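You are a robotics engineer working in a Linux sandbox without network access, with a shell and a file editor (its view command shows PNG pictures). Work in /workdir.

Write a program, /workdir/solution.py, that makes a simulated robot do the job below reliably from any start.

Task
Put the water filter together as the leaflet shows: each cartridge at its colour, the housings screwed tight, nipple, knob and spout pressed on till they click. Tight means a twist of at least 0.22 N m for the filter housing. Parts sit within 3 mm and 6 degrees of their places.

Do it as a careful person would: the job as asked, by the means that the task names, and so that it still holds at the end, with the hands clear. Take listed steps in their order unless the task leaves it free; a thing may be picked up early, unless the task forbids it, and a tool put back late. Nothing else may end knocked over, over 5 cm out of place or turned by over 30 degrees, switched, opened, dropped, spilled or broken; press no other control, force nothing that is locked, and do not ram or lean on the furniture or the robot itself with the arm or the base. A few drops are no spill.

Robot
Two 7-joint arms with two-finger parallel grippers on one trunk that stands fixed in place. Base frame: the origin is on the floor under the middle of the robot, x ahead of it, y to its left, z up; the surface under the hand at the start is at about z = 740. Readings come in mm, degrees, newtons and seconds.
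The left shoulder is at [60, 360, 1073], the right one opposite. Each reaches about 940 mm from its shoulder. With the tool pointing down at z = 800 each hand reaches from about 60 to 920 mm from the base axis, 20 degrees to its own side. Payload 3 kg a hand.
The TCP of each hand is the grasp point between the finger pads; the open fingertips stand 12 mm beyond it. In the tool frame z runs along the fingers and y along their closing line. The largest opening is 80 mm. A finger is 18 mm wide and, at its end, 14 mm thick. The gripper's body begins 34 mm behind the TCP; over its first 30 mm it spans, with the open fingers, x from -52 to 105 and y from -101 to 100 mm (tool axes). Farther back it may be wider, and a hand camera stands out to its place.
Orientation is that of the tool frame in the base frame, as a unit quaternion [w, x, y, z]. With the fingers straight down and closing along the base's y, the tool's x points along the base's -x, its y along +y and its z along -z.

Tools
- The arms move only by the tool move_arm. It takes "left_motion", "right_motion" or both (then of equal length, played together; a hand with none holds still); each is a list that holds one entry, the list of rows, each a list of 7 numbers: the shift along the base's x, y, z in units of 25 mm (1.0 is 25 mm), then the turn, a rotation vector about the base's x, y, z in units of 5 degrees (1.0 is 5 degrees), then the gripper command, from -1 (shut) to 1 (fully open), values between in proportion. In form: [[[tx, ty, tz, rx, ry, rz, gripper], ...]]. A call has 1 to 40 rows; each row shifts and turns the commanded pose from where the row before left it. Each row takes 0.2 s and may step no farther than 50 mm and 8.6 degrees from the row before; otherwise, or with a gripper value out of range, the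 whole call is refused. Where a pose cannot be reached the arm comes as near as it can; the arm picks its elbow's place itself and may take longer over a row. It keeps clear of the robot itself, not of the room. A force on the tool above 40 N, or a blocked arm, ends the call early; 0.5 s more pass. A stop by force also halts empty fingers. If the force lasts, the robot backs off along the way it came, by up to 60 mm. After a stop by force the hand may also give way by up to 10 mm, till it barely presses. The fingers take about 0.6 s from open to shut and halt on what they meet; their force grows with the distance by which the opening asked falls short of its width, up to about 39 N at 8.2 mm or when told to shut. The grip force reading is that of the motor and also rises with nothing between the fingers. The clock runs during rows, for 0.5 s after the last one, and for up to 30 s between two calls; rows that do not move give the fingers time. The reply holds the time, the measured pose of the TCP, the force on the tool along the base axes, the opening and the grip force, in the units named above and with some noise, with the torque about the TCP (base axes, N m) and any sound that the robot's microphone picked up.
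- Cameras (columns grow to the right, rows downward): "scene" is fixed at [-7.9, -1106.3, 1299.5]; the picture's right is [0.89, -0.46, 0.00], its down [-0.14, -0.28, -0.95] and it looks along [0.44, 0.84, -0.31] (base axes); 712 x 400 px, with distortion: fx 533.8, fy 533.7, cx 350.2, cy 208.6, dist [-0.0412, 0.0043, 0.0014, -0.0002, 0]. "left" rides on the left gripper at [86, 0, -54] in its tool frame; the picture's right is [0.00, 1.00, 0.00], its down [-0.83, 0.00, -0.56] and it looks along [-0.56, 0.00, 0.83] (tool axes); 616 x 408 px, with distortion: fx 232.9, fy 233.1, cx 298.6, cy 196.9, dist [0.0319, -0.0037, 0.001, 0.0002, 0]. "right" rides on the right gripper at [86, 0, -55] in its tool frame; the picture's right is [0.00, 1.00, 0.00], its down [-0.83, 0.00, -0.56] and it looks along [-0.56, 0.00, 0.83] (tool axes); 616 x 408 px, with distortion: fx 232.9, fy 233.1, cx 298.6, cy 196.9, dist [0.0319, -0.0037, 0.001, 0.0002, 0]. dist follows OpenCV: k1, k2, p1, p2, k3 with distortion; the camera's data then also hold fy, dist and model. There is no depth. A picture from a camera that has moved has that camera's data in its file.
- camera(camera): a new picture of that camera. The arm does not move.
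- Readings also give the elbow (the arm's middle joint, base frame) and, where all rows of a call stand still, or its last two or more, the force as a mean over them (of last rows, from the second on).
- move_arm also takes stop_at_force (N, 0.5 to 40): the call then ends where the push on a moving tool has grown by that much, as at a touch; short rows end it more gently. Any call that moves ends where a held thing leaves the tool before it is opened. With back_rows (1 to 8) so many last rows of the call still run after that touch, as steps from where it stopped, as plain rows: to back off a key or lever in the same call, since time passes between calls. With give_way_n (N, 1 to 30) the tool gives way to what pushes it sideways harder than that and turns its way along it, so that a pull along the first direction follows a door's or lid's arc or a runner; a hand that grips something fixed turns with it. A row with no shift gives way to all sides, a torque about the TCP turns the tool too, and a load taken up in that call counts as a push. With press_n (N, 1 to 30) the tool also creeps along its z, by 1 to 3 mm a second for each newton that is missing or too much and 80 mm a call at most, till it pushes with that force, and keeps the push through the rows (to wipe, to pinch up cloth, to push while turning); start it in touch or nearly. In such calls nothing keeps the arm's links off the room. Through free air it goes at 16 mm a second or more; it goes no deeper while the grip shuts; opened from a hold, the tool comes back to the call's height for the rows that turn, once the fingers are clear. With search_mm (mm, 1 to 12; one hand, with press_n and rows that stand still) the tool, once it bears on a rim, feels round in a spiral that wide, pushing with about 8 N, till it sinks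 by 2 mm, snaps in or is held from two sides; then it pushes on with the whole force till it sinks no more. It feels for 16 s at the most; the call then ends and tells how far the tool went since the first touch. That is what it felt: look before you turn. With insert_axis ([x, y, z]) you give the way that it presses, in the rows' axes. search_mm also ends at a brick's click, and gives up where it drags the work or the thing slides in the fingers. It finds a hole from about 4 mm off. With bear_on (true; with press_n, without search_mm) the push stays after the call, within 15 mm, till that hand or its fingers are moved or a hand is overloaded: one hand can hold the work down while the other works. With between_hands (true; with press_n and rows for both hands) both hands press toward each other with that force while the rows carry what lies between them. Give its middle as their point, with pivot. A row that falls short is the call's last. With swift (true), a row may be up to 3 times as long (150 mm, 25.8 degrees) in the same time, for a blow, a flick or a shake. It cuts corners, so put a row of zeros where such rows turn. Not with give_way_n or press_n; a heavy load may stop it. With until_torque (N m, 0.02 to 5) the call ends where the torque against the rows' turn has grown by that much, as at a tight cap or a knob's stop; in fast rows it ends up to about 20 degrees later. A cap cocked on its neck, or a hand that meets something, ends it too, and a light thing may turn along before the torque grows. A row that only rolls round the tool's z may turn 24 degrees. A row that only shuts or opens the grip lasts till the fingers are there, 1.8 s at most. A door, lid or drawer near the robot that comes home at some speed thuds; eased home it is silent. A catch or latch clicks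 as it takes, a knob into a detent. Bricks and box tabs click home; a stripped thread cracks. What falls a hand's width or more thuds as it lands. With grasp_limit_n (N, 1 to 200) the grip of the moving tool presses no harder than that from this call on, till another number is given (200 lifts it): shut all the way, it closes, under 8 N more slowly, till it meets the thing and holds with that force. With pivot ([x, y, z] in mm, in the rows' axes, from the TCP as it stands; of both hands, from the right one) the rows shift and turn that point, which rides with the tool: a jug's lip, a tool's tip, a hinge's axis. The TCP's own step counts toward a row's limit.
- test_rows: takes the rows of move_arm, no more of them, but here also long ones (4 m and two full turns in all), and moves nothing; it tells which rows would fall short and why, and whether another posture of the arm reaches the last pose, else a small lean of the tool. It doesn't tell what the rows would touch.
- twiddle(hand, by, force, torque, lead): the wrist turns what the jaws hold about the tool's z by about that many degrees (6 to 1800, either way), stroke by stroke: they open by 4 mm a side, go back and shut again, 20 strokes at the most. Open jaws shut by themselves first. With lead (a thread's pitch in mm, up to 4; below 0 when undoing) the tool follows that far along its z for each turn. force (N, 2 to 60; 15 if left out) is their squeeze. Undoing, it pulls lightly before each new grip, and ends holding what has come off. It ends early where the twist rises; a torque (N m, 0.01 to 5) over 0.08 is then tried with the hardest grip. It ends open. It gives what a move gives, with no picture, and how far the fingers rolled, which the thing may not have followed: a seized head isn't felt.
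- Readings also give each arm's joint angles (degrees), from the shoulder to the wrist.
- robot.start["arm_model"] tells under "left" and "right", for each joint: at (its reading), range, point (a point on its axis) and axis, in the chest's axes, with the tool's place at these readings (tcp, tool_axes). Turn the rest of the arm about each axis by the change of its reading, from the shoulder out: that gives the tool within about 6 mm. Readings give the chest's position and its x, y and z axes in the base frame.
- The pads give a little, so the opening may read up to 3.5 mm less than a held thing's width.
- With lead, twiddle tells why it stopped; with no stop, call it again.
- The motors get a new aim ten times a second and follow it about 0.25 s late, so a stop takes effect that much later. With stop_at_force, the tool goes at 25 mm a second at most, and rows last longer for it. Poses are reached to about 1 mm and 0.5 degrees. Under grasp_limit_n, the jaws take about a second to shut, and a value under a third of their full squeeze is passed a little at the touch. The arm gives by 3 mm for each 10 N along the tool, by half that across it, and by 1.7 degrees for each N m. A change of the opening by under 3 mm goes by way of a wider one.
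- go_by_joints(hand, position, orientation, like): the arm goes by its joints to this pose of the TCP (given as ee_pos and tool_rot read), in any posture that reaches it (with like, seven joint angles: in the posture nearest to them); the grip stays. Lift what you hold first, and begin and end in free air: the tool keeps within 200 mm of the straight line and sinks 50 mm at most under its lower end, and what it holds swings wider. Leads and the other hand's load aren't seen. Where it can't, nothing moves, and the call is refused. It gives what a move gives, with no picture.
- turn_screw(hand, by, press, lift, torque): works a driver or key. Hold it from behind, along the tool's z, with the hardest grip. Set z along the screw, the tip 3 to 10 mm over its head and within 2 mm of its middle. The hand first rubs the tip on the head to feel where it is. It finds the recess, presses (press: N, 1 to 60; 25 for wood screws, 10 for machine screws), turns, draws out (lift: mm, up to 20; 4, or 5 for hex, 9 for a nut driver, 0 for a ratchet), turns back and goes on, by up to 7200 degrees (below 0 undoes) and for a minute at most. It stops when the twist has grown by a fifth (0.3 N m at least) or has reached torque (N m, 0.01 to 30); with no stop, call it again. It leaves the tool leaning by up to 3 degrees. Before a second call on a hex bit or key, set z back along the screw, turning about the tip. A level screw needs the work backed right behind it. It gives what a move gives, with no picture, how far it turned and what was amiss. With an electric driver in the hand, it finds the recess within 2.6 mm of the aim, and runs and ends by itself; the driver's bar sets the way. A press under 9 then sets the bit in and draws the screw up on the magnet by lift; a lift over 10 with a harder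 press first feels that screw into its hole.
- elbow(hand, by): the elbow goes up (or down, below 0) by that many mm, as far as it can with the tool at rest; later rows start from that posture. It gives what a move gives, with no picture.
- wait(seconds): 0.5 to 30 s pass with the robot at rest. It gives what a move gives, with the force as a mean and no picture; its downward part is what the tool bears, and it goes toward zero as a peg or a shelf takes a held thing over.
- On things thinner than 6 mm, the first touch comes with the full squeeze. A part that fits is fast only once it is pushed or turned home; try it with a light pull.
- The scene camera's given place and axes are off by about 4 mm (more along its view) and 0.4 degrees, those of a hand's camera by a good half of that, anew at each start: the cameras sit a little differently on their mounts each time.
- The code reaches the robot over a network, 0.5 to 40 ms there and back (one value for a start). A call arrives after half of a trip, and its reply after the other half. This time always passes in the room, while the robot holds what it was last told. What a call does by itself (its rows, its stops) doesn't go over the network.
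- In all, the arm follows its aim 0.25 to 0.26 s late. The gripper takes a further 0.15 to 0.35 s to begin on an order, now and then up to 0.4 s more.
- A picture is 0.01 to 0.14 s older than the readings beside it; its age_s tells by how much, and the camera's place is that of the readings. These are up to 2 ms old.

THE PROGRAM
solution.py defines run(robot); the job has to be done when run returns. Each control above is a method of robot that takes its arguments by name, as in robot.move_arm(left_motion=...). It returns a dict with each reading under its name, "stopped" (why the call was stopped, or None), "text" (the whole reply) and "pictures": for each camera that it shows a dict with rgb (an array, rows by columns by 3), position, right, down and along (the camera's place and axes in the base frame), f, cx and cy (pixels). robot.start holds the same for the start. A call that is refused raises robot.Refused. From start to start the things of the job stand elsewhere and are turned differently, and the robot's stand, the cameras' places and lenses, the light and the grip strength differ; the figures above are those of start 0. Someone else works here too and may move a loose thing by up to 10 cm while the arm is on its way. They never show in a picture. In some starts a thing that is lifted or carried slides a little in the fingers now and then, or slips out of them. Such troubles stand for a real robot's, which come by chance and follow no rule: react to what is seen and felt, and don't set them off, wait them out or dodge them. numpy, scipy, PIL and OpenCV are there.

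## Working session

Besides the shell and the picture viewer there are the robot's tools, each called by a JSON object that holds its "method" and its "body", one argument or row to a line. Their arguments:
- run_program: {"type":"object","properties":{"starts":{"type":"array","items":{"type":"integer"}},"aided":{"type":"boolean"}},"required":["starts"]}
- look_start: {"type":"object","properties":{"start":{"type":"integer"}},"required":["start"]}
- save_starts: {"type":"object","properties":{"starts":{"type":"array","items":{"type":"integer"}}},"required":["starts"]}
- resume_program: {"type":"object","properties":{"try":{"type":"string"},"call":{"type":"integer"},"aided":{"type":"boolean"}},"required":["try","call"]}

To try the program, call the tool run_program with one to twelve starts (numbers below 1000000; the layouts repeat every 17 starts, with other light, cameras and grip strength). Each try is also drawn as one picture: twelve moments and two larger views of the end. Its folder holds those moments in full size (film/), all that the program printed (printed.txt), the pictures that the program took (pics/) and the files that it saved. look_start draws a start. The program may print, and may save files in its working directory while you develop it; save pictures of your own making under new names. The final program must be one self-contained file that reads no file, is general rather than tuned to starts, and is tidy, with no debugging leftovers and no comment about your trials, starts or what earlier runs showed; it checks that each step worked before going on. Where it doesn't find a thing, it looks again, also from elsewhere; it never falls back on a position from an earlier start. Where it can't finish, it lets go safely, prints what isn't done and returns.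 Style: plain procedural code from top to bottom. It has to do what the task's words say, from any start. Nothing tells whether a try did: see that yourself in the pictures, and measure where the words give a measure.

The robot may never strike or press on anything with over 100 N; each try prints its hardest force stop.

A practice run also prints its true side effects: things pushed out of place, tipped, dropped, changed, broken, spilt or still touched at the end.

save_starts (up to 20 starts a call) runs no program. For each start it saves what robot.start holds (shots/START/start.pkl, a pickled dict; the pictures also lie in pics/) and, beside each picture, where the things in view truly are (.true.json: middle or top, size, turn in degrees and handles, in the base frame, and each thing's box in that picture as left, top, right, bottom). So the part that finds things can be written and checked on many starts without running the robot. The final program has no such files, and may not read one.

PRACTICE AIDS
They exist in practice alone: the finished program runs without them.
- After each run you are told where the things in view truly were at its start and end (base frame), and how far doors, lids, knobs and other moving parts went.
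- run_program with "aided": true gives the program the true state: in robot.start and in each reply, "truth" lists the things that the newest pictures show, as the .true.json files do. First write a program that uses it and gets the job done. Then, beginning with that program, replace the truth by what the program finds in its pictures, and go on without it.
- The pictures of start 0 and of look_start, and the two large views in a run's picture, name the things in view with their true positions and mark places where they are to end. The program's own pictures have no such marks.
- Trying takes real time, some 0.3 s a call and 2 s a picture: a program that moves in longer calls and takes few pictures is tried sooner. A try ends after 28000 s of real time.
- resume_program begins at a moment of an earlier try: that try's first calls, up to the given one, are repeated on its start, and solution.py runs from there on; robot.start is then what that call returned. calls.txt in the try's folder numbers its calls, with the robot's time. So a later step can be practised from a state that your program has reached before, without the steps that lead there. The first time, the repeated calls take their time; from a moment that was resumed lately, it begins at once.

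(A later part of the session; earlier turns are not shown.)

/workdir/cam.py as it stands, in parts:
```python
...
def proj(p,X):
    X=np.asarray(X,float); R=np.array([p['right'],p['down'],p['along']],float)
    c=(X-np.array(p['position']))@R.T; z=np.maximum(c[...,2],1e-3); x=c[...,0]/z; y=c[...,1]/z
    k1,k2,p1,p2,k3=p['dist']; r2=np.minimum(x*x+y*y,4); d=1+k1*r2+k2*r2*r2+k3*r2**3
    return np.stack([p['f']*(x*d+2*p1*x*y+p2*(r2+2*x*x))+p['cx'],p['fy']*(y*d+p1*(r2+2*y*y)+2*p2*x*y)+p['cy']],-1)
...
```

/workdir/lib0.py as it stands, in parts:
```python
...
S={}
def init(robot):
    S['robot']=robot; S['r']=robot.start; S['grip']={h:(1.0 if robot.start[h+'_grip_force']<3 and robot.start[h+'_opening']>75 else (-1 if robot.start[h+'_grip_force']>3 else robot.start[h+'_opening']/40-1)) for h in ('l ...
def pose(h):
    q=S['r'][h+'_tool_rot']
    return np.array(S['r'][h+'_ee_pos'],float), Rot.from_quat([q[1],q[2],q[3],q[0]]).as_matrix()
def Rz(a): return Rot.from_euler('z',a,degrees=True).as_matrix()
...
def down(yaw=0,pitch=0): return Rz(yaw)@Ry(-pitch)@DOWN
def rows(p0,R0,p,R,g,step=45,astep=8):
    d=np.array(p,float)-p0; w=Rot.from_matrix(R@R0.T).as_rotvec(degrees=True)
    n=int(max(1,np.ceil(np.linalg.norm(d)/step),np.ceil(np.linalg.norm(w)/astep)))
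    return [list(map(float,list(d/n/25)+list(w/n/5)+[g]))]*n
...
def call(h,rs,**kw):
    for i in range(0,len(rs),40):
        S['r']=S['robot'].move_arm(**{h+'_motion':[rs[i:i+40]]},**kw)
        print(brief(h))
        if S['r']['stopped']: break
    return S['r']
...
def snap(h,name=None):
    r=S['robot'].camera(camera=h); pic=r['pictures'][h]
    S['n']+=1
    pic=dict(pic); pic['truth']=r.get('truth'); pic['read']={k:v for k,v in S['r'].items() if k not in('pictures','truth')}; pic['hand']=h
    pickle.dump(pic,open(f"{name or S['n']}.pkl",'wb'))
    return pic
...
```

View /workdir/v/a.png

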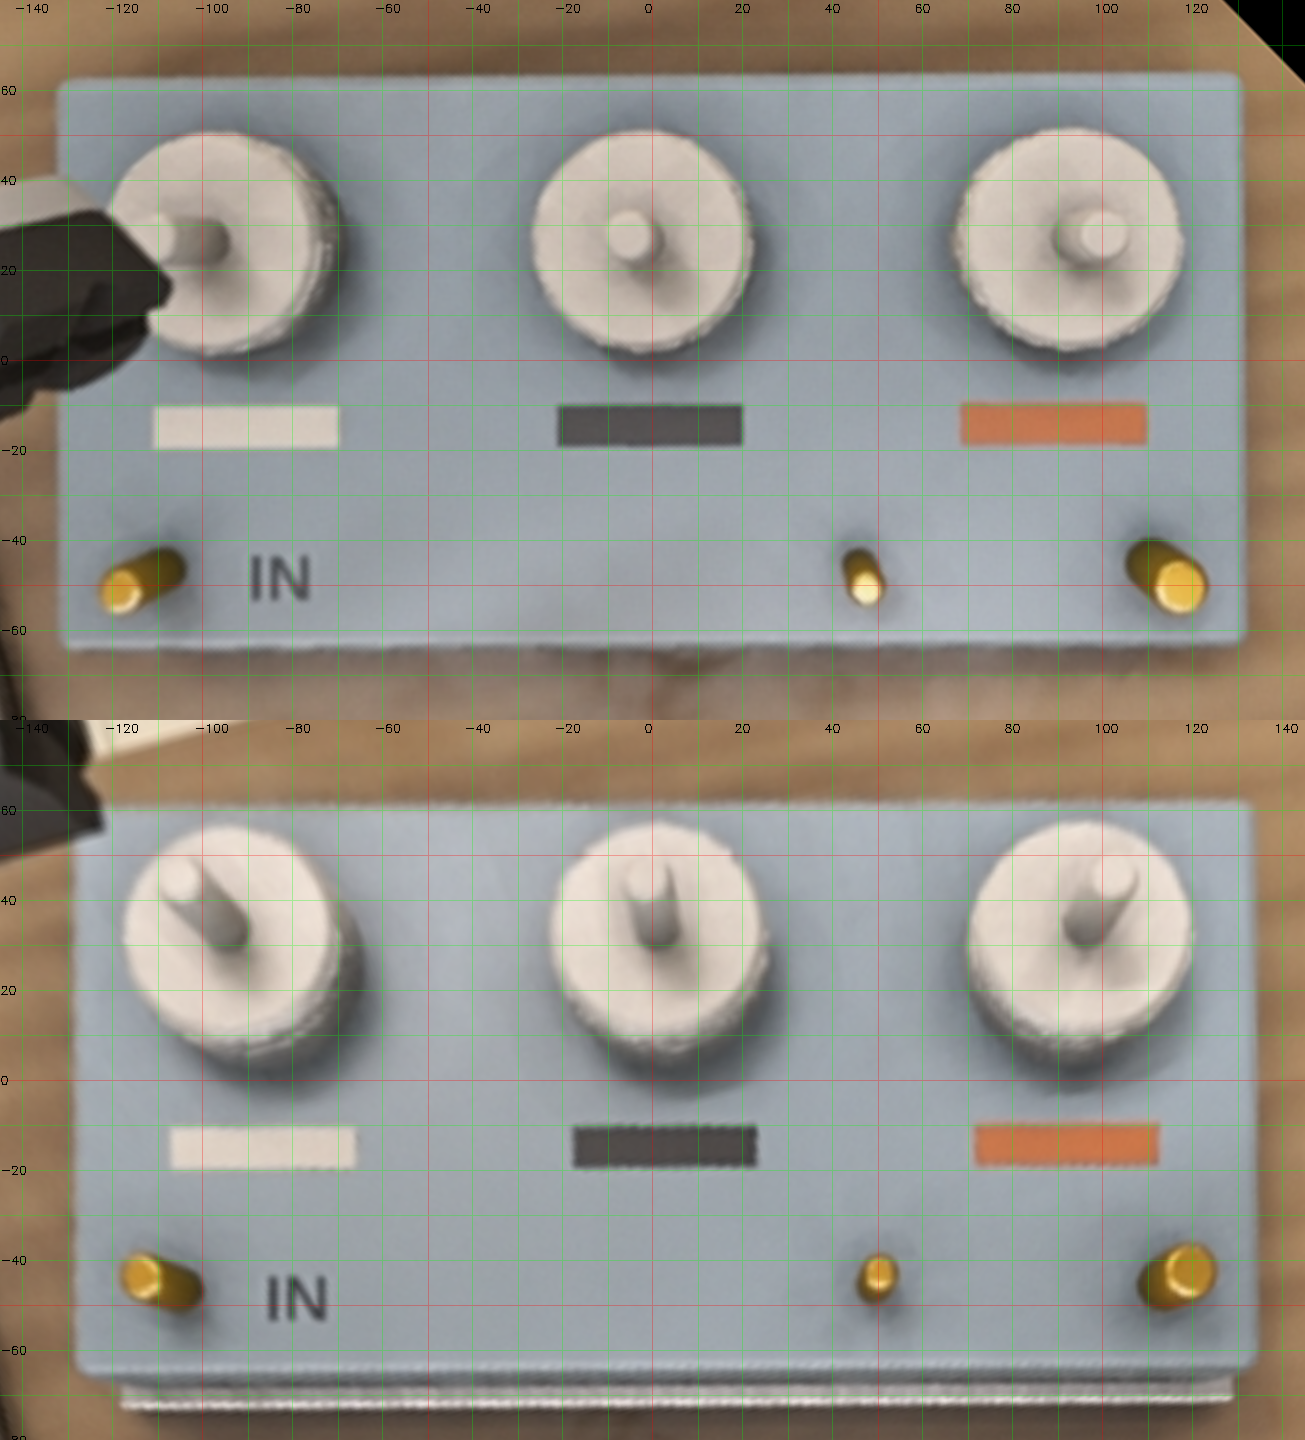

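```bash
cd /workdir; cat > ba.py <<'E'
from cam import *
import sys
from scipy.spatial.transform import Rotation as Rot
from scipy.optimize import least_squares
from scipy.ndimage import map_coordinates
P=[pickle.load(open(f'runs/003_start0/{k}.pkl','rb')) for k in range(1,15)]
mode=sys.argv[1]
RC=Rot.from_euler('ZXY',[90,-34.23,0],degrees=True).as_matrix()
par=dict(x=530,y=54,z=770,yaw=75.3,pitch=88,by=24,br=22.5,bh=14,sr=5,sh=32,ly=-14.5,lw=20,lh=4.5,nx=-105,ny=-45,nr=4.5,nh=16,kx=45,ky=-45,kr=3.5,kh=14,px=108,py=-45,pr=5.5,ph=18,W=130,H=62.5,ox=0,oy=0,oz=0,oyaw=0,tx=0,ty=0)
for h in 'lr':
    for i in range(6): par[h+str(i)+'_']=0
names=list(par); x0=np.array([par[n] for n in names],float)
def campose(p,g):
    h=p['hand']; d=p['read']; q=d[h+'_tool_rot']; R=Rot.from_quat(q[1:]+q[:1]).as_matrix()
    e=np.array([g[h[0]+str(i)+'_'] for i in range(6)])
    Rg=np.array([p['right'],p['down'],p['along']]).T
    if mode!='read': R=Rg@RC.T
    pos=np.array(d[h+'_ee_pos'])+R@(np.array([86,0,-55])+e[:3]) if mode!='given' else np.array(p['position'])+R@e[:3]
    if h=='right': pos=pos+[g['ox'],g['oy'],g['oz']]
    Rc=R@RC@Rot.from_rotvec(e[3:],degrees=True).as_matrix()
    return dict(p,position=pos,right=Rc[:,0],down=Rc[:,1],along=Rc[:,2])
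def model(g,c):
    R=Rot.from_euler('xyz',[g['tx'],g['ty'],g['yaw']+(g['oyaw'] if c['hand']=='right' else 0)],degrees=True).as_matrix(); o=np.array([g['x'],g['y'],g['z']]); e=R.T@(c['position']-o)
    X=[];T=[]
    def line(a,b,n):
        a=np.array(a,float);b=np.array(b,float); t=np.linspace(.15,.85,n)[:,None]; X.append(a+t*(b-a)); T.append(np.tile((b-a)/np.linalg.norm(b-a),(n,1)))
    def circ(cx,cy,z,r,n):
        t=np.arange(n)*2*np.pi/n; X.append(np.c_[cx+r*np.cos(t),cy+r*np.sin(t),z+0*t]); T.append(np.c_[-np.sin(t),np.cos(t),0*t])
    def post(cx,cy,r,z0,z1):
        a=np.arctan2(e[1]-cy,e[0]-cx); d=np.hypot(e[1]-cy,e[0]-cx); b=np.arccos(min(r/d,.999))
        for s in(-1,1): line([cx+r*np.cos(a+s*b),cy+r*np.sin(a+s*b),z0],[cx+r*np.cos(a+s*b),cy+r*np.sin(a+s*b),z1],3)
        n=5 if r<10 else 20
        t=a+np.linspace(-b,b,n)*.8
        if r<10: X.append(np.c_[cx+r*np.cos(t),cy+r*np.sin(t),z0+0*t]); T.append(np.c_[-np.sin(t),np.cos(t),0*t])
        t=a+np.pi+np.linspace(-1,1,n)*(np.pi-b)*.9; X.append(np.c_[cx+r*np.cos(t),cy+r*np.sin(t),z1+0*t]); T.append(np.c_[-np.sin(t),np.cos(t),0*t])
    for k in(-1,0,1):
        x=k*g['pitch']
        for s in(-1,1):
            line([x-g['lw'],g['ly']+s*g['lh'],0],[x+g['lw'],g['ly']+s*g['lh'],0],8); line([x+s*g['lw'],g['ly']-g['lh']*.6,0],[x+s*g['lw'],g['ly']+g['lh']*.6,0],4)
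        post(x,g['by'],g['br'],0,g['bh'])
    for n in 'nkp': post(g[n+'x'],g[n+'y'],g[n+'r'],0,g[n+'h'])
    return np.vstack(X)@R.T+o,np.vstack(T)@R.T
def measure(g,w):
    M=[]
    for p in P:
        c=campose(p,g); X,T=model(g,c); u=proj(c,X); t=proj(c,X+T*.5)-u; n=np.c_[-t[:,1],t[:,0]]; n/=np.linalg.norm(n,axis=1,keepdims=True)
        s=np.arange(-w,w+.01,.1); q=u[:,None]+s[None,:,None]*n[:,None]
        im=cv2.GaussianBlur(p['rgb'].astype(np.float32),(0,0),.7)
        f=lambda q:np.stack([map_coordinates(im[...,k],[q[...,1],q[...,0]],order=3) for k in range(3)],-1)
        G=np.linalg.norm(f(q+.5*n[:,None])-f(q-.5*n[:,None]),axis=-1); k=G.argmax(1)
        ok=(k>0)&(k<len(s)-1)&(G.max(1)>8)&(u[:,0]>5)&(u[:,0]<610)&(u[:,1]>5)&((u[:,1]<255)|((abs(u[:,0]-297)<80)&(u[:,1]<390)))
        M.append((u+s[k,None]*n,n,ok))
    return M
def res(x,M,per=False):
    g=dict(zip(names,x)); r=[]
    for p,(m,n,ok) in zip(P,M):
        c=campose(p,g); r.append(((proj(c,model(g,c)[0])-m)*n).sum(1)[ok])
    return r if per else np.concatenate(r+[(x-x0)*.02])
x=x0.copy()
for w in (5,3,2,1.5):
    M=measure(dict(zip(names,x)),w); x=least_squares(res,x,args=(M,),loss='cauchy',f_scale=.4,max_nfev=8).x
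print({n:round(float(v),2) for n,v in zip(names,x)}); print([round(float(np.median(abs(r))),3) for r in res(x,M,True)])
E
for m in read given mix; do python3 ba.py $m; done
```

```text
{'x': 529.44, 'y': 54.3, 'z': 771.87, 'yaw': 74.93, 'pitch': 87.14, 'by': 25.1, 'br': 22.13, 'bh': 11.33, 'sr': 5.0, 'sh': 32.0, 'ly': -14.61, 'lw': 19.99, 'lh': 4.45, 'nx': -105.1, 'ny': -45.22, 'nr': 4.75, 'nh': 12.1, 'kx': 45.15, 'ky': -45.14, 'kr': 3.72, 'kh': 11.82, 'px': 108.15, 'py': -44.99, 'pr': 5.72, 'ph': 12.29, 'W': 130.0, 'H': 62.5, 'ox': 0.11, 'oy': 0.14, 'oz': -0.37, 'oyaw': 0.48, 'tx': 0.18, 'ty': 0.07, 'l0_': -2.05, 'l1_': 3.01, 'l2_': 1.71, 'l3_': 0.1, 'l4_': -0.22, 'l5_': 0.27, 'r0_': -2.82, 'r1_': 1.49, 'r2_': 1.36, 'r3_': 0.05, 'r4_': -0.0, 'r5_': -0.16}
[0.202, 0.159, 0.144, 0.205, 0.205, 0.306, 0.177, 0.205, 0.191, 0.213, 0.11, 0.181, 0.209, 0.175]
{'x': 530.91, 'y': 54.55, 'z': 773.02, 'yaw': 75.12, 'pitch': 87.07, 'by': 24.73, 'br': 22.05, 'bh': 11.93, 'sr': 5.0, 'sh': 32.0, 'ly': -14.9, 'lw': 19.96, 'lh': 4.45, 'nx': -104.75, 'ny': -45.41, 'nr': 4.75, 'nh': 12.13, 'kx': 45.05, 'ky': -45.38, 'kr': 3.78, 'kh': 11.31, 'px': 107.96, 'py': -45.26, 'pr': 5.75, 'ph': 11.89, 'W': 130.0, 'H': 62.5, 'ox': 2.17, 'oy': 0.32, 'oz': 2.5, 'oyaw': 0.18, 'tx': -0.63, 'ty': -0.04, 'l0_': -2.29, 'l1_': 2.15, 'l2_': 1.57, 'l3_': 0.13, 'l4_': -0.04, 'l5_': 0.14, 'r0_': -2.4, 'r1_': 1.65, 'r2_': 1.85, 'r3_': -0.09, 'r4_': -0.03, 'r5_': -0.03}
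[0.213, 0.109, 0.137, 0.149, 0.115, 0.206, 0.168, 0.196, 0.145, 0.198, 0.162, 0.182, 0.218, 0.113]
{'x': 529.63, 'y': 54.26, 'z': 772.22, 'yaw': 74.75, 'pitch': 87.24, 'by': 25.06, 'br': 22.12, 'bh': 11.46, 'sr': 5.0, 'sh': 32.0, 'ly': -14.69, 'lw': 20.0, 'lh': 4.46, 'nx': -104.85, 'ny': -45.17, 'nr': 4.52, 'nh': 12.95, 'kx': 45.15, 'ky': -45.18, 'kr': 3.65, 'kh': 12.11, 'px': 108.22, 'py': -45.1, 'pr': 5.7, 'ph': 11.51, 'W': 130.0, 'H': 62.5, 'ox': 0.08, 'oy': -0.0, 'oz': -0.04, 'oyaw': 0.45, 'tx': -0.0, 'ty': -0.02, 'l0_': -2.0, 'l1_': 3.15, 'l2_': 1.22, 'l3_': 0.08, 'l4_': -0.27, 'l5_': 0.46, 'r0_': -2.61, 'r1_': 1.68, 'r2_': 1.26, 'r3_': -0.0, 'r4_': -0.06, 'r5_': 0.05}
[0.2, 0.174, 0.188, 0.194, 0.161, 0.206, 0.181, 0.196, 0.201, 0.196, 0.151, 0.187, 0.2, 0.196]
```

```bash
cd /workdir; cat lib0.py > solution.py; cat >> solution.py <<'E'
def run(robot):
    init(robot)
    h='left'; rng=np.random.default_rng(0)
    c,Rc=pose(h); out=[]
    def go(p,R,step=45,still=0):
        nonlocal c,Rc
        t0=S['r']['time']
        S['r']=robot.move_arm(left_motion=[rows(c,Rc,p,R,1,step)+[[0,0,0,0,0,0,1]]*still])
        d=np.array(p)-c; c=np.array(p,float); Rc=R; m,Rm=pose(h)
        out.append(f"step {step} still {still} dt {S['r']['time']-t0:.2f} d {np.round(d,1)} err {np.round(m-c,1)} rot {np.round(Rot.from_matrix(Rm@Rc.T).as_rotvec(degrees=True),2)}")
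    for k in range(12):
        go(np.array([580,200,1000])+rng.uniform(-80,80,3),down(rng.uniform(-40,0)),[45,45,10][k%3],[0,3,0][k%3])
    for k in range(8): go(c+[.4,0,0],Rc)
    for k in range(8): go(c+[-.4,0,0],Rc)
    for k in range(8): go(c+[0,0,-10],Rc,5)
    for k in range(4): go(c+[0,2*(-1)**k,0],Rc,5)
    open('out.txt','w').write('\n'.join(out))
E
```

```text
(no output)
```

{"method": "run_program", "body": {
  "starts": [0],
  "aided": true
}}

```text
start 0: the program ran to its end; ended at 45 s after 40 calls; force stops 0; side effects: none; picture: runs/004_start0/film.png
truly, at the start (base frame, mm): filter base middle [530.0, 54.0, 771.0], turned 75.0 degrees; sealing ring middle [500.0, 473.0, 758.0], turned -87.0 degrees; sediment cartridge middle [589.0, 289.0, 800.0], turned 31.0 degrees; sealing ring middle [504.0, 385.0, 758.0], turned -87.0 degrees; carbon cartridge middle [574.0, 499.0, 800.0], turned 18.0 degrees; sealing ring middle [508.0, 297.0, 758.0], turned -87.0 degrees; ceramic cartridge middle [679.0, 455.0, 800.0], turned -85.0 degrees; filter housing middle [712.0, -168.0, 811.0], turned -56.0 degrees; filter housing middle [711.0, -286.0, 811.0], turned 159.0 degrees; filter housing middle [655.0, -416.0, 803.0], turned -82.0 degrees; hose nipple middle [566.0, -160.0, 770.0], turned -121.0 degrees; flow knob middle [568.0, -235.0, 759.0], turned 38.0 degrees; swivel spout middle [534.0, -335.0, 838.0], turned -90.0 degrees; parts board middle [599.0, -255.0, 757.0], turned -90.0 degrees; parts board middle [589.0, 389.0, 753.0], turned -87.0 degrees; leaflet middle [886.0, -2.0, 873.0], turned -86.0 degrees
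truly, at the end (base frame, mm): filter base middle [530.0, 54.0, 771.0], turned 75.0 degrees; sealing ring middle [500.0, 473.0, 758.0], turned -87.0 degrees; sediment cartridge middle [589.0, 289.0, 800.0], turned 31.0 degrees; sealing ring middle [504.0, 385.0, 758.0], turned -87.0 degrees; carbon cartridge middle [574.0, 499.0, 800.0], turned 18.0 degrees; sealing ring middle [508.0, 297.0, 758.0], turned -87.0 degrees; ceramic cartridge middle [679.0, 455.0, 800.0], turned -85.0 degrees; filter housing middle [712.0, -168.0, 811.0], turned -56.0 degrees; filter housing middle [711.0, -286.0, 811.0], turned 159.0 degrees; filter housing middle [655.0, -416.0, 803.0], turned -82.0 degrees; hose nipple middle [566.0, -160.0, 770.0], turned -121.0 degrees; flow knob middle [568.0, -235.0, 759.0], turned 38.0 degrees; swivel spout middle [534.0, -335.0, 838.0], turned -90.0 degrees; parts board middle [589.0, 389.0, 753.0], turned -87.0 degrees; parts board middle [599.0, -255.0, 757.0], turned -90.0 degrees; leaflet middle [886.0, -2.0, 873.0], turned -86.0 degrees
```

```bash
cd /workdir; d=$(ls -d runs/* | tail -1); cat $d/out.txt
```

```text
step 45 still 0 dt 1.50 d [   8.  -102.2 -158.2] err [2.1 0.8 1.2] rot [ 0.04  0.11 -0.18]
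step 45 still 3 dt 2.00 d [ 28.2 102.9  90.5] err [1.3 0.3 1.1] rot [-0.24 -0.09 -0.09]
step 10 still 0 dt 1.70 d [-43.1   3.6  33.5] err [0.5 0.4 0.4] rot [ 0.   0.  -0.1]
step 45 still 0 dt 1.30 d [  50.2 -144.2  -13.8] err [-0.9 -1.5 -1.8] rot [ 0.11 -0.03  0.09]
step 45 still 3 dt 1.70 d [  0.9  81.3 -68.8] err [-0.2 -1.7  0.2] rot [ 0.14  0.09 -0.22]
step 10 still 0 dt 3.90 d [-133.6  -66.7   59.3] err [-0.4 -0.2  1.5] rot [-0.03 -0.23 -0.25]
step 45 still 0 dt 1.40 d [93.9 41.5 52.3] err [-0.4  2.1  1.8] rot [-0.11  0.   -0.04]
step 45 still 3 dt 1.70 d [ 11.2  42.7 -49.4] err [0.1 2.  1.2] rot [-0.06  0.25  0.09]
step 10 still 0 dt 2.50 d [-88.1  11.4 -26.1] err [ 0.1 -0.7  0.8] rot [-0.14 -0.08  0.3 ]
step 45 still 0 dt 1.10 d [56.1 26.9 65.4] err [-0.8  0.2 -0.1] rot [-0.22  0.05  0.03]
step 45 still 3 dt 1.70 d [ 13.7 -90.8 -54.4] err [-1.5  0.3 -2.1] rot [-0.11  0.03  0.13]
step 10 still 0 dt 2.90 d [-28.8  90.9 -58.7] err [-0.2 -0.7  0.8] rot [-0.24 -0.08 -0.1 ]
step 45 still 0 dt 0.80 d [0.4 0.  0. ] err [-0.7 -0.9  0.7] rot [-0.13 -0.1  -0.1 ]
step 45 still 0 dt 0.70 d [0.4 0.  0. ] err [-1.1 -0.9  0.8] rot [-0.13 -0.1  -0.1 ]
step 45 still 0 dt 0.70 d [0.4 0.  0. ] err [-1.1 -0.   0.6] rot [-0.13 -0.1  -0.1 ]
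step 45 still 0 dt 0.70 d [0.4 0.  0. ] err [-0.7 -0.5  0.9] rot [-0.11  0.02 -0.1 ]
step 45 still 0 dt 0.70 d [0.4 0.  0. ] err [-0.6  0.4  1.5] rot [-0.13 -0.1  -0.1 ]
step 45 still 0 dt 0.70 d [0.4 0.  0. ] err [-0.9  0.6  0.4] rot [-0.13 -0.1  -0.1 ]
step 45 still 0 dt 0.80 d [0.4 0.  0. ] err [-0.6 -0.1  0.4] rot [-0.13 -0.1  -0.1 ]
step 45 still 0 dt 0.70 d [0.4 0.  0. ] err [-0.5 -0.4  0.7] rot [-0.13 -0.1  -0.1 ]
step 45 still 0 dt 0.70 d [-0.4  0.   0. ] err [ 0.2 -0.2  0.6] rot [-0.13 -0.1  -0.1 ]
step 45 still 0 dt 0.70 d [-0.4  0.   0. ] err [-0.5  0.1  0.7] rot [-0.13 -0.1  -0.1 ]
step 45 still 0 dt 0.70 d [-0.4  0.   0. ] err [ 0.3 -0.2  0.4] rot [-0.13 -0.1  -0.1 ]
step 45 still 0 dt 0.70 d [-0.4  0.   0. ] err [-0.1  0.3  0.5] rot [-0.13 -0.1  -0.1 ]
step 45 still 0 dt 0.80 d [-0.4  0.   0. ] err [0.2 0.3 0.4] rot [-0.13 -0.1  -0.1 ]
step 45 still 0 dt 0.70 d [-0.4  0.   0. ] err [-0.7 -0.1  0.5] rot [-0.13 -0.1  -0.1 ]
step 45 still 0 dt 0.70 d [-0.4  0.   0. ] err [-0.4 -0.1  0.4] rot [-0.13 -0.1  -0.1 ]
step 45 still 0 dt 0.70 d [-0.4  0.   0. ] err [-0.9  0.6  0.5] rot [-0.13 -0.1  -0.1 ]
step 5 still 0 dt 0.90 d [  0.   0. -10.] err [-1.3 -0.1  1.3] rot [-0.11  0.02 -0.1 ]
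step 5 still 0 dt 1.00 d [  0.   0. -10.] err [-0.6  0.6  1.5] rot [-0.13 -0.1  -0.1 ]
step 5 still 0 dt 0.90 d [  0.   0. -10.] err [-0.6  0.6  0.9] rot [-0.13 -0.1  -0.1 ]
step 5 still 0 dt 0.90 d [  0.   0. -10.] err [-0.5  0.6  1.3] rot [-0.13 -0.1  -0.1 ]
step 5 still 0 dt 0.90 d [  0.   0. -10.] err [-0.9 -0.3  0.2] rot [-0.13 -0.1  -0.1 ]
step 5 still 0 dt 0.90 d [  0.   0. -10.] err [-1.3  1.2  0.3] rot [-0.13 -0.1  -0.1 ]
step 5 still 0 dt 0.90 d [  0.   0. -10.] err [-0.7 -0.4  0.4] rot [-0.13 -0.1  -0.1 ]
step 5 still 0 dt 1.00 d [  0.   0. -10.] err [-0.1 -0.3  0.8] rot [-0.13 -0.1  -0.1 ]
step 5 still 0 dt 0.70 d [0. 2. 0.] err [-0.7  0.5  0.7] rot [-0.13 -0.1  -0.1 ]
step 5 still 0 dt 0.70 d [ 0. -2.  0.] err [-0.8 -0.   0.9] rot [-0.13 -0.1  -0.1 ]
step 5 still 0 dt 0.70 d [0. 2. 0.] err [ 0.1  0.2 -0.3] rot [-0.13 -0.1  -0.1 ]
step 5 still 0 dt 0.70 d [ 0. -2.  0.] err [ 0.4 -0.4 -0.2] rot [-0.13 -0.1  -0.1 ]
```

```bash
cd /workdir; cat >> lib0.py <<'E'
C={}
def sync(h): C[h]=pose(h)
def go(h,p=None,R=None,g=None,step=45,astep=8,still=0,**kw):
    if h not in C: sync(h)
    p0,R0=C[h]; p=p0 if p is None else np.array(p,float); R=R0 if R is None else R
    if g is not None: S['grip'][h]=g/40-1
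    r=call(h,rows(p0,R0,p,R,S['grip'][h],step,astep)+[[0,0,0,0,0,0,S['grip'][h]]]*still,**kw)
    C[h]=(p,R)
    if r['stopped'] or 'press_n' in kw: sync(h)
    return r
def fine(h,p,R=None):
    go(h,p,R,step=15)
    for k in range(5):
        e=np.array(p)-pose(h)[0]
        if np.hypot(*e[:2])<.45: break
        go(h,C[h][0]+.6*e)
def rel(h,d,**kw): 
    if h not in C: sync(h)
    return go(h,C[h][0]+np.array(d),**kw)
def tr(name,T): return [t for t in T if name in t['name']]
def show(pic,*names):
    for t in pic['truth']:
        if any(n in t['name'] for n in names): print('   TRUE',t['name'],t['centre'],t['yaw'],t['tilt'],t['foot_top_z'])
def brief(h):
    r=S['r']; p,R=pose(h)
    return f"t{r['time']:.1f} {h[0]} p{np.round(p,1).tolist()} yaw{np.degrees(np.arctan2(-R[0,1],R[1,1])):.1f} F{r[h+'_wrist_force']} M{r[h+'_moment']} o{r[h+'_opening']} gf{r[h+'_grip_force']} {r['stopped'] or ''} "+' | '.join(l for l in r['text'].split('\n') if not l.startswith(('left_','right_','time','chest','left joints','right joints')))
E
cat lib0.py > solution.py; cat >> solution.py <<'E'
def run(robot):
    init(robot); T=robot.start['truth']
    B=lambda x,y,z: np.array([529.6,54.3,0])+Rz(75)@np.array([x,y,z])
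    go('right',[500,-450,1100])
    h='left'
    for k,t in enumerate(tr('ring',T)[::-1]):
        print('RING',k)
        x,y,_=t['centre']
        go(h,[x,y,900],down(0),g=70); fine(h,[x,y,800]); 
        if k==2: go(h,None,down(20))
        go(h,[x,y,768],step=10,stop_at_force=8); go(h,g=0,grasp_limit_n=15); rel(h,[0,0,130]); show(snap(h),'ring')
        go(h,B(88*(k-1),25,900),down(-15)); fine(h,B(88*(k-1)+k*.7,25,806)); snap(h)
        rel(h,[0,0,-25],step=3,stop_at_force=5); show(snap(h),'ring','base')
        go(h,g=68); rel(h,[0,0,120]); show(snap(h),'ring','base')
    for k,n in enumerate(['sediment','carbon','ceramic']):
        print('CART',k)
        x,y,_=tr(n,T)[0]['centre']
        go(h,[x,y,1000],down(0),g=60); fine(h,[x,y,875]); go(h,[x,y,833],step=10,stop_at_force=8); go(h,g=0,grasp_limit_n=200); rel(h,[0,0,160]); show(snap(h),n)
        go(h,B(88*(k-1),25,1000),down(-15)); fine(h,B(88*(k-1)+k*1,25,893)); snap(h)
        rel(h,[0,0,-30],step=3,stop_at_force=8); show(snap(h),n,'base')
        go(h,g=60); rel(h,[0,0,60]); show(snap(h),n,'base')
E
```

```text
(no output)
```

{"method": "run_program", "body": {
  "starts": [0],
  "aided": true
}}

```text
start 0: the program ran to its end; ended at 140 s after 119 calls; force stops 0; side effects: none; picture: runs/005_start0/film.png
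truly, at the start (base frame, mm): filter base middle [530.0, 54.0, 771.0], turned 75.0 degrees; sealing ring middle [500.0, 473.0, 758.0], turned -87.0 degrees; sediment cartridge middle [589.0, 289.0, 800.0], turned 31.0 degrees; sealing ring middle [504.0, 385.0, 758.0], turned -87.0 degrees; carbon cartridge middle [574.0, 499.0, 800.0], turned 18.0 degrees; sealing ring middle [508.0, 297.0, 758.0], turned -87.0 degrees; ceramic cartridge middle [679.0, 455.0, 800.0], turned -85.0 degrees; filter housing middle [712.0, -168.0, 811.0], turned -56.0 degrees; filter housing middle [711.0, -286.0, 811.0], turned 159.0 degrees; filter housing middle [655.0, -416.0, 803.0], turned -82.0 degrees; hose nipple middle [566.0, -160.0, 770.0], turned -121.0 degrees; flow knob middle [568.0, -235.0, 759.0], turned 38.0 degrees; swivel spout middle [534.0, -335.0, 838.0], turned -90.0 degrees; parts board middle [599.0, -255.0, 757.0], turned -90.0 degrees; parts board middle [589.0, 389.0, 753.0], turned -87.0 degrees; leaflet middle [886.0, -2.0, 873.0], turned -86.0 degrees
truly, at the end (base frame, mm): filter base middle [530.0, 54.0, 771.0], turned 75.0 degrees; sealing ring middle [527.0, 144.0, 774.0], turned -123.0 degrees; sediment cartridge middle [483.0, -24.0, 838.0], turned 16.0 degrees; sealing ring middle [506.0, 61.0, 774.0], turned -104.0 degrees; carbon cartridge middle [506.0, 61.0, 838.0], turned 3.0 degrees; sealing ring middle [482.0, -24.0, 774.0], turned -105.0 degrees; ceramic cartridge middle [540.0, 212.0, 781.0], turned 77.0 degrees; filter housing middle [712.0, -168.0, 811.0], turned -56.0 degrees; filter housing middle [711.0, -286.0, 811.0], turned 159.0 degrees; filter housing middle [655.0, -416.0, 803.0], turned -82.0 degrees; hose nipple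 middle [566.0, -160.0, 770.0], turned -121.0 degrees; flow knob middle [568.0, -235.0, 759.0], turned 38.0 degrees; swivel spout middle [534.0, -335.0, 838.0], turned -90.0 degrees; parts board middle [589.0, 390.0, 753.0], turned -88.0 degrees; leaflet middle [886.0, -2.0, 873.0], turned -86.0 degrees; parts board middle [599.0, -255.0, 757.0], turned -90.0 degrees
6.0, 891.0]
t116.8 l p[505.9, 61.9, 869.6] yaw-14.6 F[0.2, 0.1, -0.1] M[-0.04, 0.01, -0.01] o60.0 gf0.1  
t117.7 l p[505.0, 62.2, 928.5] yaw-14.7 F[-0.2, 0.2, -0.8] M[-0.04, 0.0, 0.0] o60.0 gf0.0  
   TRUE filter base [530.0, 54.0, 771.0] 75.0 0 [740.0, 802.0]
   TRUE carbon cartridge [506.0, 61.0, 838.0] 3.0 0 [786.0, 891.0]
CART 2
t120.2 l p[679.7, 457.2, 1001.7] yaw-0.0 F[-0.8, -0.2, -0.2] M[0.01, -0.01, -0.03] o60.0 gf0.1  
t122.5 l p[679.3, 456.6, 874.8] yaw0.1 F[-0.5, 0.8, -0.2] M[-0.01, -0.01, -0.03] o60.0 gf0.0  
t123.3 l p[679.8, 455.4, 874.9] yaw0.1 F[0.0, -1.6, -0.6] M[0.03, 0.01, 0.01] o60.0 gf0.0  
t124.0 l p[678.4, 454.9, 874.9] yaw0.1 F[-0.1, -0.1, 0.4] M[0.0, -0.01, -0.03] o60.0 gf0.2  
t124.7 l p[679.2, 454.5, 874.7] yaw0.1 F[-0.2, -0.4, -0.8] M[-0.02, -0.03, 0.0] o60.0 gf0.1  
t125.4 l p[679.1, 454.9, 874.9] yaw0.1 F[0.3, 0.2, -0.7] M[0.01, -0.01, -0.02] o60.0 gf0.1  
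t127.6 l p[679.9, 456.6, 832.8] yaw0.1 F[0.4, -0.9, -0.4] M[0.02, 0.02, 0.0] o60.0 gf0.1  
t129.3 l p[679.9, 456.5, 833.0] yaw0.1 F[0.2, 0.3, 0.7] M[-0.02, 0.0, -0.01] o34.5 gf38.8  
t130.6 l p[680.8, 457.1, 990.2] yaw0.1 F[0.2, 0.3, -1.4] M[0.0, 0.0, -0.03] o34.5 gf38.9  
   TRUE ceramic cartridge [680.0, 457.0, 958.0] -86.0 0 [905.0, 1010.0]
t132.7 l p[529.3, 147.8, 998.1] yaw-14.8 F[0.1, 1.0, -1.1] M[-0.02, 0.02, -0.01] o34.5 gf39.5  
t134.8 l p[530.1, 148.5, 893.0] yaw-14.8 F[0.5, -0.1, -0.9] M[-0.02, 0.0, 0.02] o34.3 gf39.0  
t135.6 l p[529.9, 147.3, 892.8] yaw-14.8 F[-0.7, -1.0, -1.0] M[-0.01, 0.0, -0.01] o34.3 gf38.9  
t136.3 l p[529.0, 147.9, 892.4] yaw-14.8 F[-0.3, -0.7, -1.2] M[0.0, 0.01, 0.0] o34.3 gf39.3  
t137.6 l p[529.3, 147.6, 887.1] yaw-14.8 F[-0.3, -0.1, -0.6] M[0.0, -0.01, 0.01] o34.3 gf38.5 stopped in row 4 (left hand): the force on the tool changed by as much as was asked; the commanded pose now lies on the row's line, as far along as the tool got stopped in row 4 (left hand): the force on the tool changed by as much as was asked; the commanded pose now lies on the row's line, as far along as the tool got
   TRUE filter base [530.0, 54.0, 771.0] 75.0 0 [740.0, 802.0]
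   TRUE ceramic cartridge [528.0, 148.0, 855.0] -101.0 0 [802.0, 907.0]
t138.8 l p[529.3, 147.6, 887.1] yaw-14.8 F[-0.1, -0.1, -1.1] M[0.0, 0.0, -0.02] o59.5 gf0.2  
t139.7 l p[527.2, 148.4, 947.2] yaw-14.8 F[-0.1, 0.9, -0.4] M[0.03, 0.03, 0.0] o59.5 gf0.0  
   TRUE filter base [530.0, 54.0, 771.0] 75.0 0 [740.0, 802.0]
   TRUE ceramic cartridge [540.0, 212.0, 780.0] 77.0 118 [739.0, 820.0]
```

```bash
cd /workdir; d=$(ls -d runs/* | tail -1); grep -v "gf0.[0-9]  $" $d/printed.txt | cut -c1-330
```

```text
RING 0
t10.3 l p[507.4, 295.5, 767.9] yaw0.1 F[1.4, -1.6, -0.6] M[0.01, -0.02, 0.09] o54.7 gf15.7  
t11.4 l p[508.8, 298.8, 898.6] yaw-0.0 F[0.6, -0.3, -0.4] M[0.03, 0.02, -0.01] o54.7 gf15.0  
   TRUE sealing ring [500.0, 474.0, 758.0] -88.0 0 [756.0, 761.0]
   TRUE sealing ring [504.0, 387.0, 758.0] -88.0 0 [756.0, 761.0]
   TRUE sealing ring [508.0, 299.0, 890.0] -90.0 0 [887.0, 892.0]
t14.4 l p[483.1, -26.1, 898.8] yaw-15.1 F[-0.6, 0.0, -0.9] M[-0.02, 0.01, 0.01] o54.7 gf15.7  
t16.3 l p[482.4, -24.9, 805.7] yaw-15.1 F[-0.1, 0.4, 0.4] M[0.0, 0.0, 0.03] o54.7 gf15.1  
t17.0 l p[482.8, -24.3, 805.6] yaw-15.1 F[0.4, 0.1, -0.5] M[0.02, -0.01, 0.01] o54.7 gf14.9  
t19.6 l p[482.6, -24.2, 784.3] yaw-15.1 F[-0.2, 0.4, 0.3] M[0.01, 0.01, 0.01] o54.7 gf14.6 stopped in row 9 (left hand): the force on the tool changed by as much as was asked; the commanded pose now lies on the row's line, as far along as the tool got stopped in row 9 (left hand): the force on the tool changed by as much as was 
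   TRUE filter base [530.0, 54.0, 771.0] 75.0 0 [740.0, 802.0]
   TRUE sealing ring [500.0, 474.0, 758.0] -88.0 0 [756.0, 761.0]
   TRUE sealing ring [504.0, 387.0, 758.0] -88.0 0 [756.0, 761.0]
   TRUE sealing ring [482.0, -24.0, 775.0] -105.0 1 [772.0, 778.0]
   TRUE filter base [530.0, 54.0, 771.0] 75.0 0 [740.0, 802.0]
   TRUE sealing ring [500.0, 474.0, 758.0] -88.0 0 [756.0, 761.0]
   TRUE sealing ring [504.0, 387.0, 758.0] -88.0 0 [756.0, 761.0]
   TRUE sealing ring [482.0, -24.0, 774.0] -105.0 0 [772.0, 777.0]
RING 1
t30.9 l p[503.5, 383.7, 767.9] yaw0.2 F[-0.1, 0.4, 0.3] M[0.0, 0.0, -0.01] o54.7 gf15.2  
t32.1 l p[501.7, 382.4, 895.8] yaw0.2 F[0.2, -0.5, -1.4] M[0.02, -0.05, 0.02] o54.7 gf15.5  
   TRUE sealing ring [500.0, 475.0, 758.0] -88.0 0 [756.0, 761.0]
   TRUE sealing ring [502.0, 382.0, 887.0] -89.0 0 [884.0, 889.0]
   TRUE sealing ring [482.0, -24.0, 774.0] -105.0 0 [772.0, 777.0]
t34.2 l p[505.0, 58.5, 898.8] yaw-14.8 F[-0.8, 0.0, 0.4] M[-0.06, 0.0, 0.0] o54.7 gf16.0  
t36.1 l p[504.9, 60.4, 806.8] yaw-14.7 F[-0.8, 0.6, 0.6] M[0.01, -0.03, 0.01] o54.7 gf15.7  
t36.8 l p[505.3, 61.4, 805.6] yaw-14.7 F[-0.1, -0.2, 0.5] M[-0.02, 0.0, 0.02] o54.7 gf15.5  
t39.3 l p[505.9, 61.1, 784.4] yaw-14.7 F[-0.2, 0.3, 0.7] M[-0.03, 0.02, 0.02] o54.7 gf15.2 stopped in row 9 (left hand): the force on the tool changed by as much as was asked; the commanded pose now lies on the row's line, as far along as the tool got stopped in row 9 (left hand): the force on the tool changed by as much as was 
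   TRUE filter base [530.0, 54.0, 771.0] 75.0 0 [740.0, 802.0]
   TRUE sealing ring [500.0, 475.0, 758.0] -88.0 0 [756.0, 761.0]
   TRUE sealing ring [506.0, 61.0, 775.0] -104.0 0 [773.0, 778.0]
   TRUE sealing ring [482.0, -24.0, 774.0] -105.0 0 [772.0, 777.0]
   TRUE filter base [530.0, 54.0, 771.0] 75.0 0 [740.0, 802.0]
   TRUE sealing ring [500.0, 475.0, 758.0] -88.0 0 [756.0, 761.0]
   TRUE sealing ring [506.0, 61.0, 774.0] -104.0 0 [772.0, 777.0]
   TRUE sealing ring [482.0, -24.0, 774.0] -105.0 0 [772.0, 777.0]
RING 2
t53.0 l p[500.0, 473.3, 768.2] yaw19.9 F[-1.1, -0.3, 1.5] M[0.06, 0.01, 0.01] o56.5 gf17.1  
t54.1 l p[499.1, 475.9, 896.6] yaw20.0 F[-0.1, -0.3, 0.0] M[-0.04, 0.01, 0.01] o56.5 gf17.1  
   TRUE sealing ring [500.0, 476.0, 887.0] -88.0 1 [884.0, 890.0]
   TRUE sealing ring [506.0, 61.0, 774.0] -104.0 0 [772.0, 777.0]
   TRUE sealing ring [482.0, -24.0, 774.0] -105.0 0 [772.0, 777.0]
t57.0 l p[526.9, 147.0, 901.1] yaw-15.1 F[0.4, 0.4, 0.6] M[-0.01, -0.01, 0.01] o56.5 gf16.9  
t59.6 l p[529.1, 147.7, 807.2] yaw-15.1 F[-0.8, 0.0, 0.0] M[0.05, -0.01, 0.01] o56.5 gf16.6  
t60.4 l p[528.3, 148.2, 805.4] yaw-15.1 F[0.4, 0.4, 0.4] M[0.0, 0.03, -0.02] o56.5 gf16.8  
t61.1 l p[528.5, 146.8, 805.5] yaw-15.1 F[0.2, -0.5, -0.6] M[-0.01, -0.01, 0.01] o56.5 gf16.5  
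t62.7 l p[528.6, 146.7, 796.2] yaw-15.1 F[0.1, 0.3, 0.1] M[0.01, 0.03, -0.03] o56.5 gf16.8 stopped in row 5 (left hand): the force on the tool changed by as much as was asked; the commanded pose now lies on the row's line, as far along as the tool got stopped in row 5 (left hand): the force on the tool changed by as much as was 
   TRUE filter base [530.0, 54.0, 771.0] 75.0 0 [740.0, 802.0]
   TRUE sealing ring [529.0, 146.0, 787.0] -123.0 1 [784.0, 790.0]
   TRUE sealing ring [506.0, 61.0, 774.0] -104.0 0 [772.0, 777.0]
   TRUE sealing ring [482.0, -24.0, 774.0] -105.0 0 [772.0, 777.0]
   TRUE filter base [530.0, 54.0, 771.0] 75.0 0 [740.0, 802.0]
   TRUE sealing ring [527.0, 144.0, 774.0] -123.0 0 [772.0, 777.0]
   TRUE sealing ring [506.0, 61.0, 774.0] -104.0 0 [772.0, 777.0]
   TRUE sealing ring [482.0, -24.0, 774.0] -105.0 0 [772.0, 777.0]
CART 0
t76.7 l p[588.2, 289.6, 832.0] yaw0.1 F[0.1, -0.1, -0.4] M[-0.03, -0.01, -0.01] o35.4 gf39.2  
t78.0 l p[590.4, 289.4, 992.3] yaw0.1 F[0.2, 0.5, -1.0] M[-0.04, 0.02, -0.02] o35.4 gf38.7  
   TRUE sediment cartridge [590.0, 290.0, 961.0] 31.0 0 [908.0, 1014.0]
t80.1 l p[481.1, -23.8, 1001.9] yaw-14.7 F[1.0, 0.5, -0.8] M[-0.01, 0.0, -0.03] o35.4 gf38.8  
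t82.3 l p[481.7, -23.1, 892.6] yaw-15.2 F[0.0, -0.6, -0.7] M[-0.03, 0.0, 0.01] o35.4 gf39.0  
t83.0 l p[483.3, -23.6, 893.5] yaw-15.1 F[1.1, 0.3, 0.3] M[0.01, 0.01, 0.01] o35.4 gf39.2  
t83.7 l p[482.9, -24.9, 893.4] yaw-15.1 F[-0.1, -0.1, 1.0] M[-0.02, 0.02, -0.01] o35.4 gf38.4  
t84.4 l p[482.8, -24.7, 892.1] yaw-15.1 F[0.1, 0.3, 0.0] M[0.0, -0.01, -0.04] o35.4 gf38.9  
t85.1 l p[481.8, -24.1, 893.3] yaw-15.1 F[-0.7, 0.8, -0.1] M[-0.01, 0.03, 0.02] o35.4 gf39.0  
t85.8 l p[482.8, -24.7, 892.9] yaw-15.1 F[-0.1, 0.8, -0.3] M[0.0, 0.0, 0.01] o35.4 gf39.0  
t88.5 l p[483.0, -24.5, 870.0] yaw-15.1 F[-0.2, 1.0, 0.1] M[0.04, 0.03, 0.0] o35.4 gf38.8 stopped in row 10 (left hand): the force on the tool changed by as much as was asked; the commanded pose now lies on the row's line, as far along as the tool got stopped in row 10 (left hand): the force on the tool changed by as much as was
   TRUE filter base [530.0, 54.0, 771.0] 75.0 0 [740.0, 802.0]
   TRUE sediment cartridge [483.0, -24.0, 839.0] 16.0 0 [786.0, 891.0]
   TRUE filter base [530.0, 54.0, 771.0] 75.0 0 [740.0, 802.0]
   TRUE sediment cartridge [483.0, -24.0, 838.0] 16.0 0 [786.0, 891.0]
CART 1
t103.3 l p[574.1, 499.3, 832.1] yaw0.1 F[-0.5, -0.2, -0.4] M[-0.03, 0.0, 0.0] o33.8 gf38.8  
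t104.8 l p[574.5, 497.1, 990.7] yaw0.2 F[0.2, -0.1, -1.3] M[0.02, -0.01, -0.01] o33.8 gf39.3  
   TRUE carbon cartridge [575.0, 497.0, 960.0] 18.0 1 [907.0, 1012.0]
t107.3 l p[505.0, 60.9, 998.4] yaw-14.6 F[0.8, 1.3, -0.4] M[-0.07, -0.02, 0.02] o33.8 gf39.2  
t109.4 l p[504.7, 61.8, 892.4] yaw-15.1 F[-0.3, 0.7, -1.2] M[0.01, 0.01, 0.02] o33.8 gf38.8  
t110.2 l p[505.6, 61.3, 893.2] yaw-15.1 F[-0.9, -1.0, -1.7] M[0.01, -0.01, -0.03] o33.8 gf39.4  
t110.9 l p[505.6, 61.3, 892.9] yaw-15.1 F[-0.5, 0.3, -0.6] M[-0.01, 0.0, 0.0] o33.8 gf39.2  
t111.6 l p[506.0, 62.3, 892.7] yaw-15.1 F[-0.6, -0.3, -1.1] M[0.02, -0.03, 0.02] o33.8 gf39.1  
t112.3 l p[505.4, 61.4, 892.3] yaw-15.1 F[0.1, -0.4, -0.9] M[-0.02, 0.02, 0.02] o33.8 gf39.0  
t113.0 l p[506.1, 62.5, 893.2] yaw-15.1 F[-0.1, 1.2, -1.0] M[0.04, 0.0, -0.05] o33.8 gf39.6  
t115.6 l p[505.4, 61.1, 869.8] yaw-15.1 F[-0.7, -2.1, 0.4] M[-0.05, -0.04, 0.0] o33.8 gf39.4 stopped in row 10 (left hand): the force on the tool changed by as much as was asked; the commanded pose now lies on the row's line, as far along as the tool got stopped in row 10 (left hand): the force on the tool changed by as much as 
   TRUE filter base [530.0, 54.0, 771.0] 75.0 0 [740.0, 802.0]
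   TRUE carbon cartridge [506.0, 61.0, 839.0] 3.0 0 [786.0, 891.0]
   TRUE filter base [530.0, 54.0, 771.0] 75.0 0 [740.0, 802.0]
   TRUE carbon cartridge [506.0, 61.0, 838.0] 3.0 0 [786.0, 891.0]
CART 2
t129.3 l p[679.9, 456.5, 833.0] yaw0.1 F[0.2, 0.3, 0.7] M[-0.02, 0.0, -0.01] o34.5 gf38.8  
t130.6 l p[680.8, 457.1, 990.2] yaw0.1 F[0.2, 0.3, -1.4] M[0.0, 0.0, -0.03] o34.5 gf38.9  
   TRUE ceramic cartridge [680.0, 457.0, 958.0] -86.0 0 [905.0, 1010.0]
t132.7 l p[529.3, 147.8, 998.1] yaw-14.8 F[0.1, 1.0, -1.1] M[-0.02, 0.02, -0.01] o34.5 gf39.5  
t134.8 l p[530.1, 148.5, 893.0] yaw-14.8 F[0.5, -0.1, -0.9] M[-0.02, 0.0, 0.02] o34.3 gf39.0  
t135.6 l p[529.9, 147.3, 892.8] yaw-14.8 F[-0.7, -1.0, -1.0] M[-0.01, 0.0, -0.01] o34.3 gf38.9  
t136.3 l p[529.0, 147.9, 892.4] yaw-14.8 F[-0.3, -0.7, -1.2] M[0.0, 0.01, 0.0] o34.3 gf39.3  
t137.6 l p[529.3, 147.6, 887.1] yaw-14.8 F[-0.3, -0.1, -0.6] M[0.0, -0.01, 0.01] o34.3 gf38.5 stopped in row 4 (left hand): the force on the tool changed by as much as was asked; the commanded pose now lies on the row's line, as far along as the tool got stopped in row 4 (left hand): the force on the tool changed by as much as w
   TRUE filter base [530.0, 54.0, 771.0] 75.0 0 [740.0, 802.0]
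   TRUE ceramic cartridge [528.0, 148.0, 855.0] -101.0 0 [802.0, 907.0]
   TRUE filter base [530.0, 54.0, 771.0] 75.0 0 [740.0, 802.0]
   TRUE ceramic cartridge [540.0, 212.0, 780.0] 77.0 118 [739.0, 820.0]
```

```bash
cd /workdir; grep -n "136.3" runs/005_start0/calls.txt; python3 - <<'E'
s=open('lib0.py').read()
s=s.replace("""gf{r[h+'_grip_force']} {r['stopped'] or ''} "+""","""gf{r[h+'_grip_force']} {'STOP' if r['stopped'] else ''} "+""")
open('lib0.py','w').write(s)
E
cat lib0.py > solution.py; cat >> solution.py <<'E'
def run(robot):
    init(robot)
    B=lambda x,y,z: np.array([529.6,54.3,0])+Rz(75)@np.array([x,y,z])
    h='left'
    r=go(h,press_n=10,search_mm=5,still=3); print({k:v for k,v in r.items() if k not in('text','truth') and not k.startswith(('left_','right_'))}); show(snap(h),'ceramic','base')
    go(h,g=60); rel(h,[0,0,80]); go(h,[500,400,1050])
    h='right'
    for k,(x,y,top) in enumerate([(712,-168,874),(711,-286,874)]):
        print('HOUSING',k)
        go(h,[x,y,1030],down(0),g=80); fine(h,[x,y,top+20]); go(h,[x,y,top-6],step=10,stop_at_force=8); go(h,g=0,grasp_limit_n=200); rel(h,[0,0,180]); show(snap(h),'housing')
        go(h,B(87*(k-1),25,1040),down(75)); fine(h,B(87*(k-1),25,1020)); snap(h)
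        go(h,B(87*(k-1),25,915),step=10,stop_at_force=6); fine(h,B(87*(k-1),25,913)); snap(h)
        rel(h,[0,0,-25],step=3,stop_at_force=6); show(snap(h),'housing','base')
        if k==0:
            for i in range(3):
                S['r']=robot.twiddle(hand=h,by=1080,force=30,torque=.3,lead=3); print(brief(h)); show(snap(h),'housing','base')
        else:
            for i in range(6):
                go(h,None,down(-15),press_n=5,until_torque=.3,astep=10); show(snap(h),'housing','base')
                if S['r']['stopped']: break
                go(h,g=70); go(h,None,down(165),astep=20); go(h,g=0)
        sync(h); go(h,g=80); rel(h,[0,0,100])
E
```

```text
113:113 136.3 s move_arm
114:114 136.3 s camera
```

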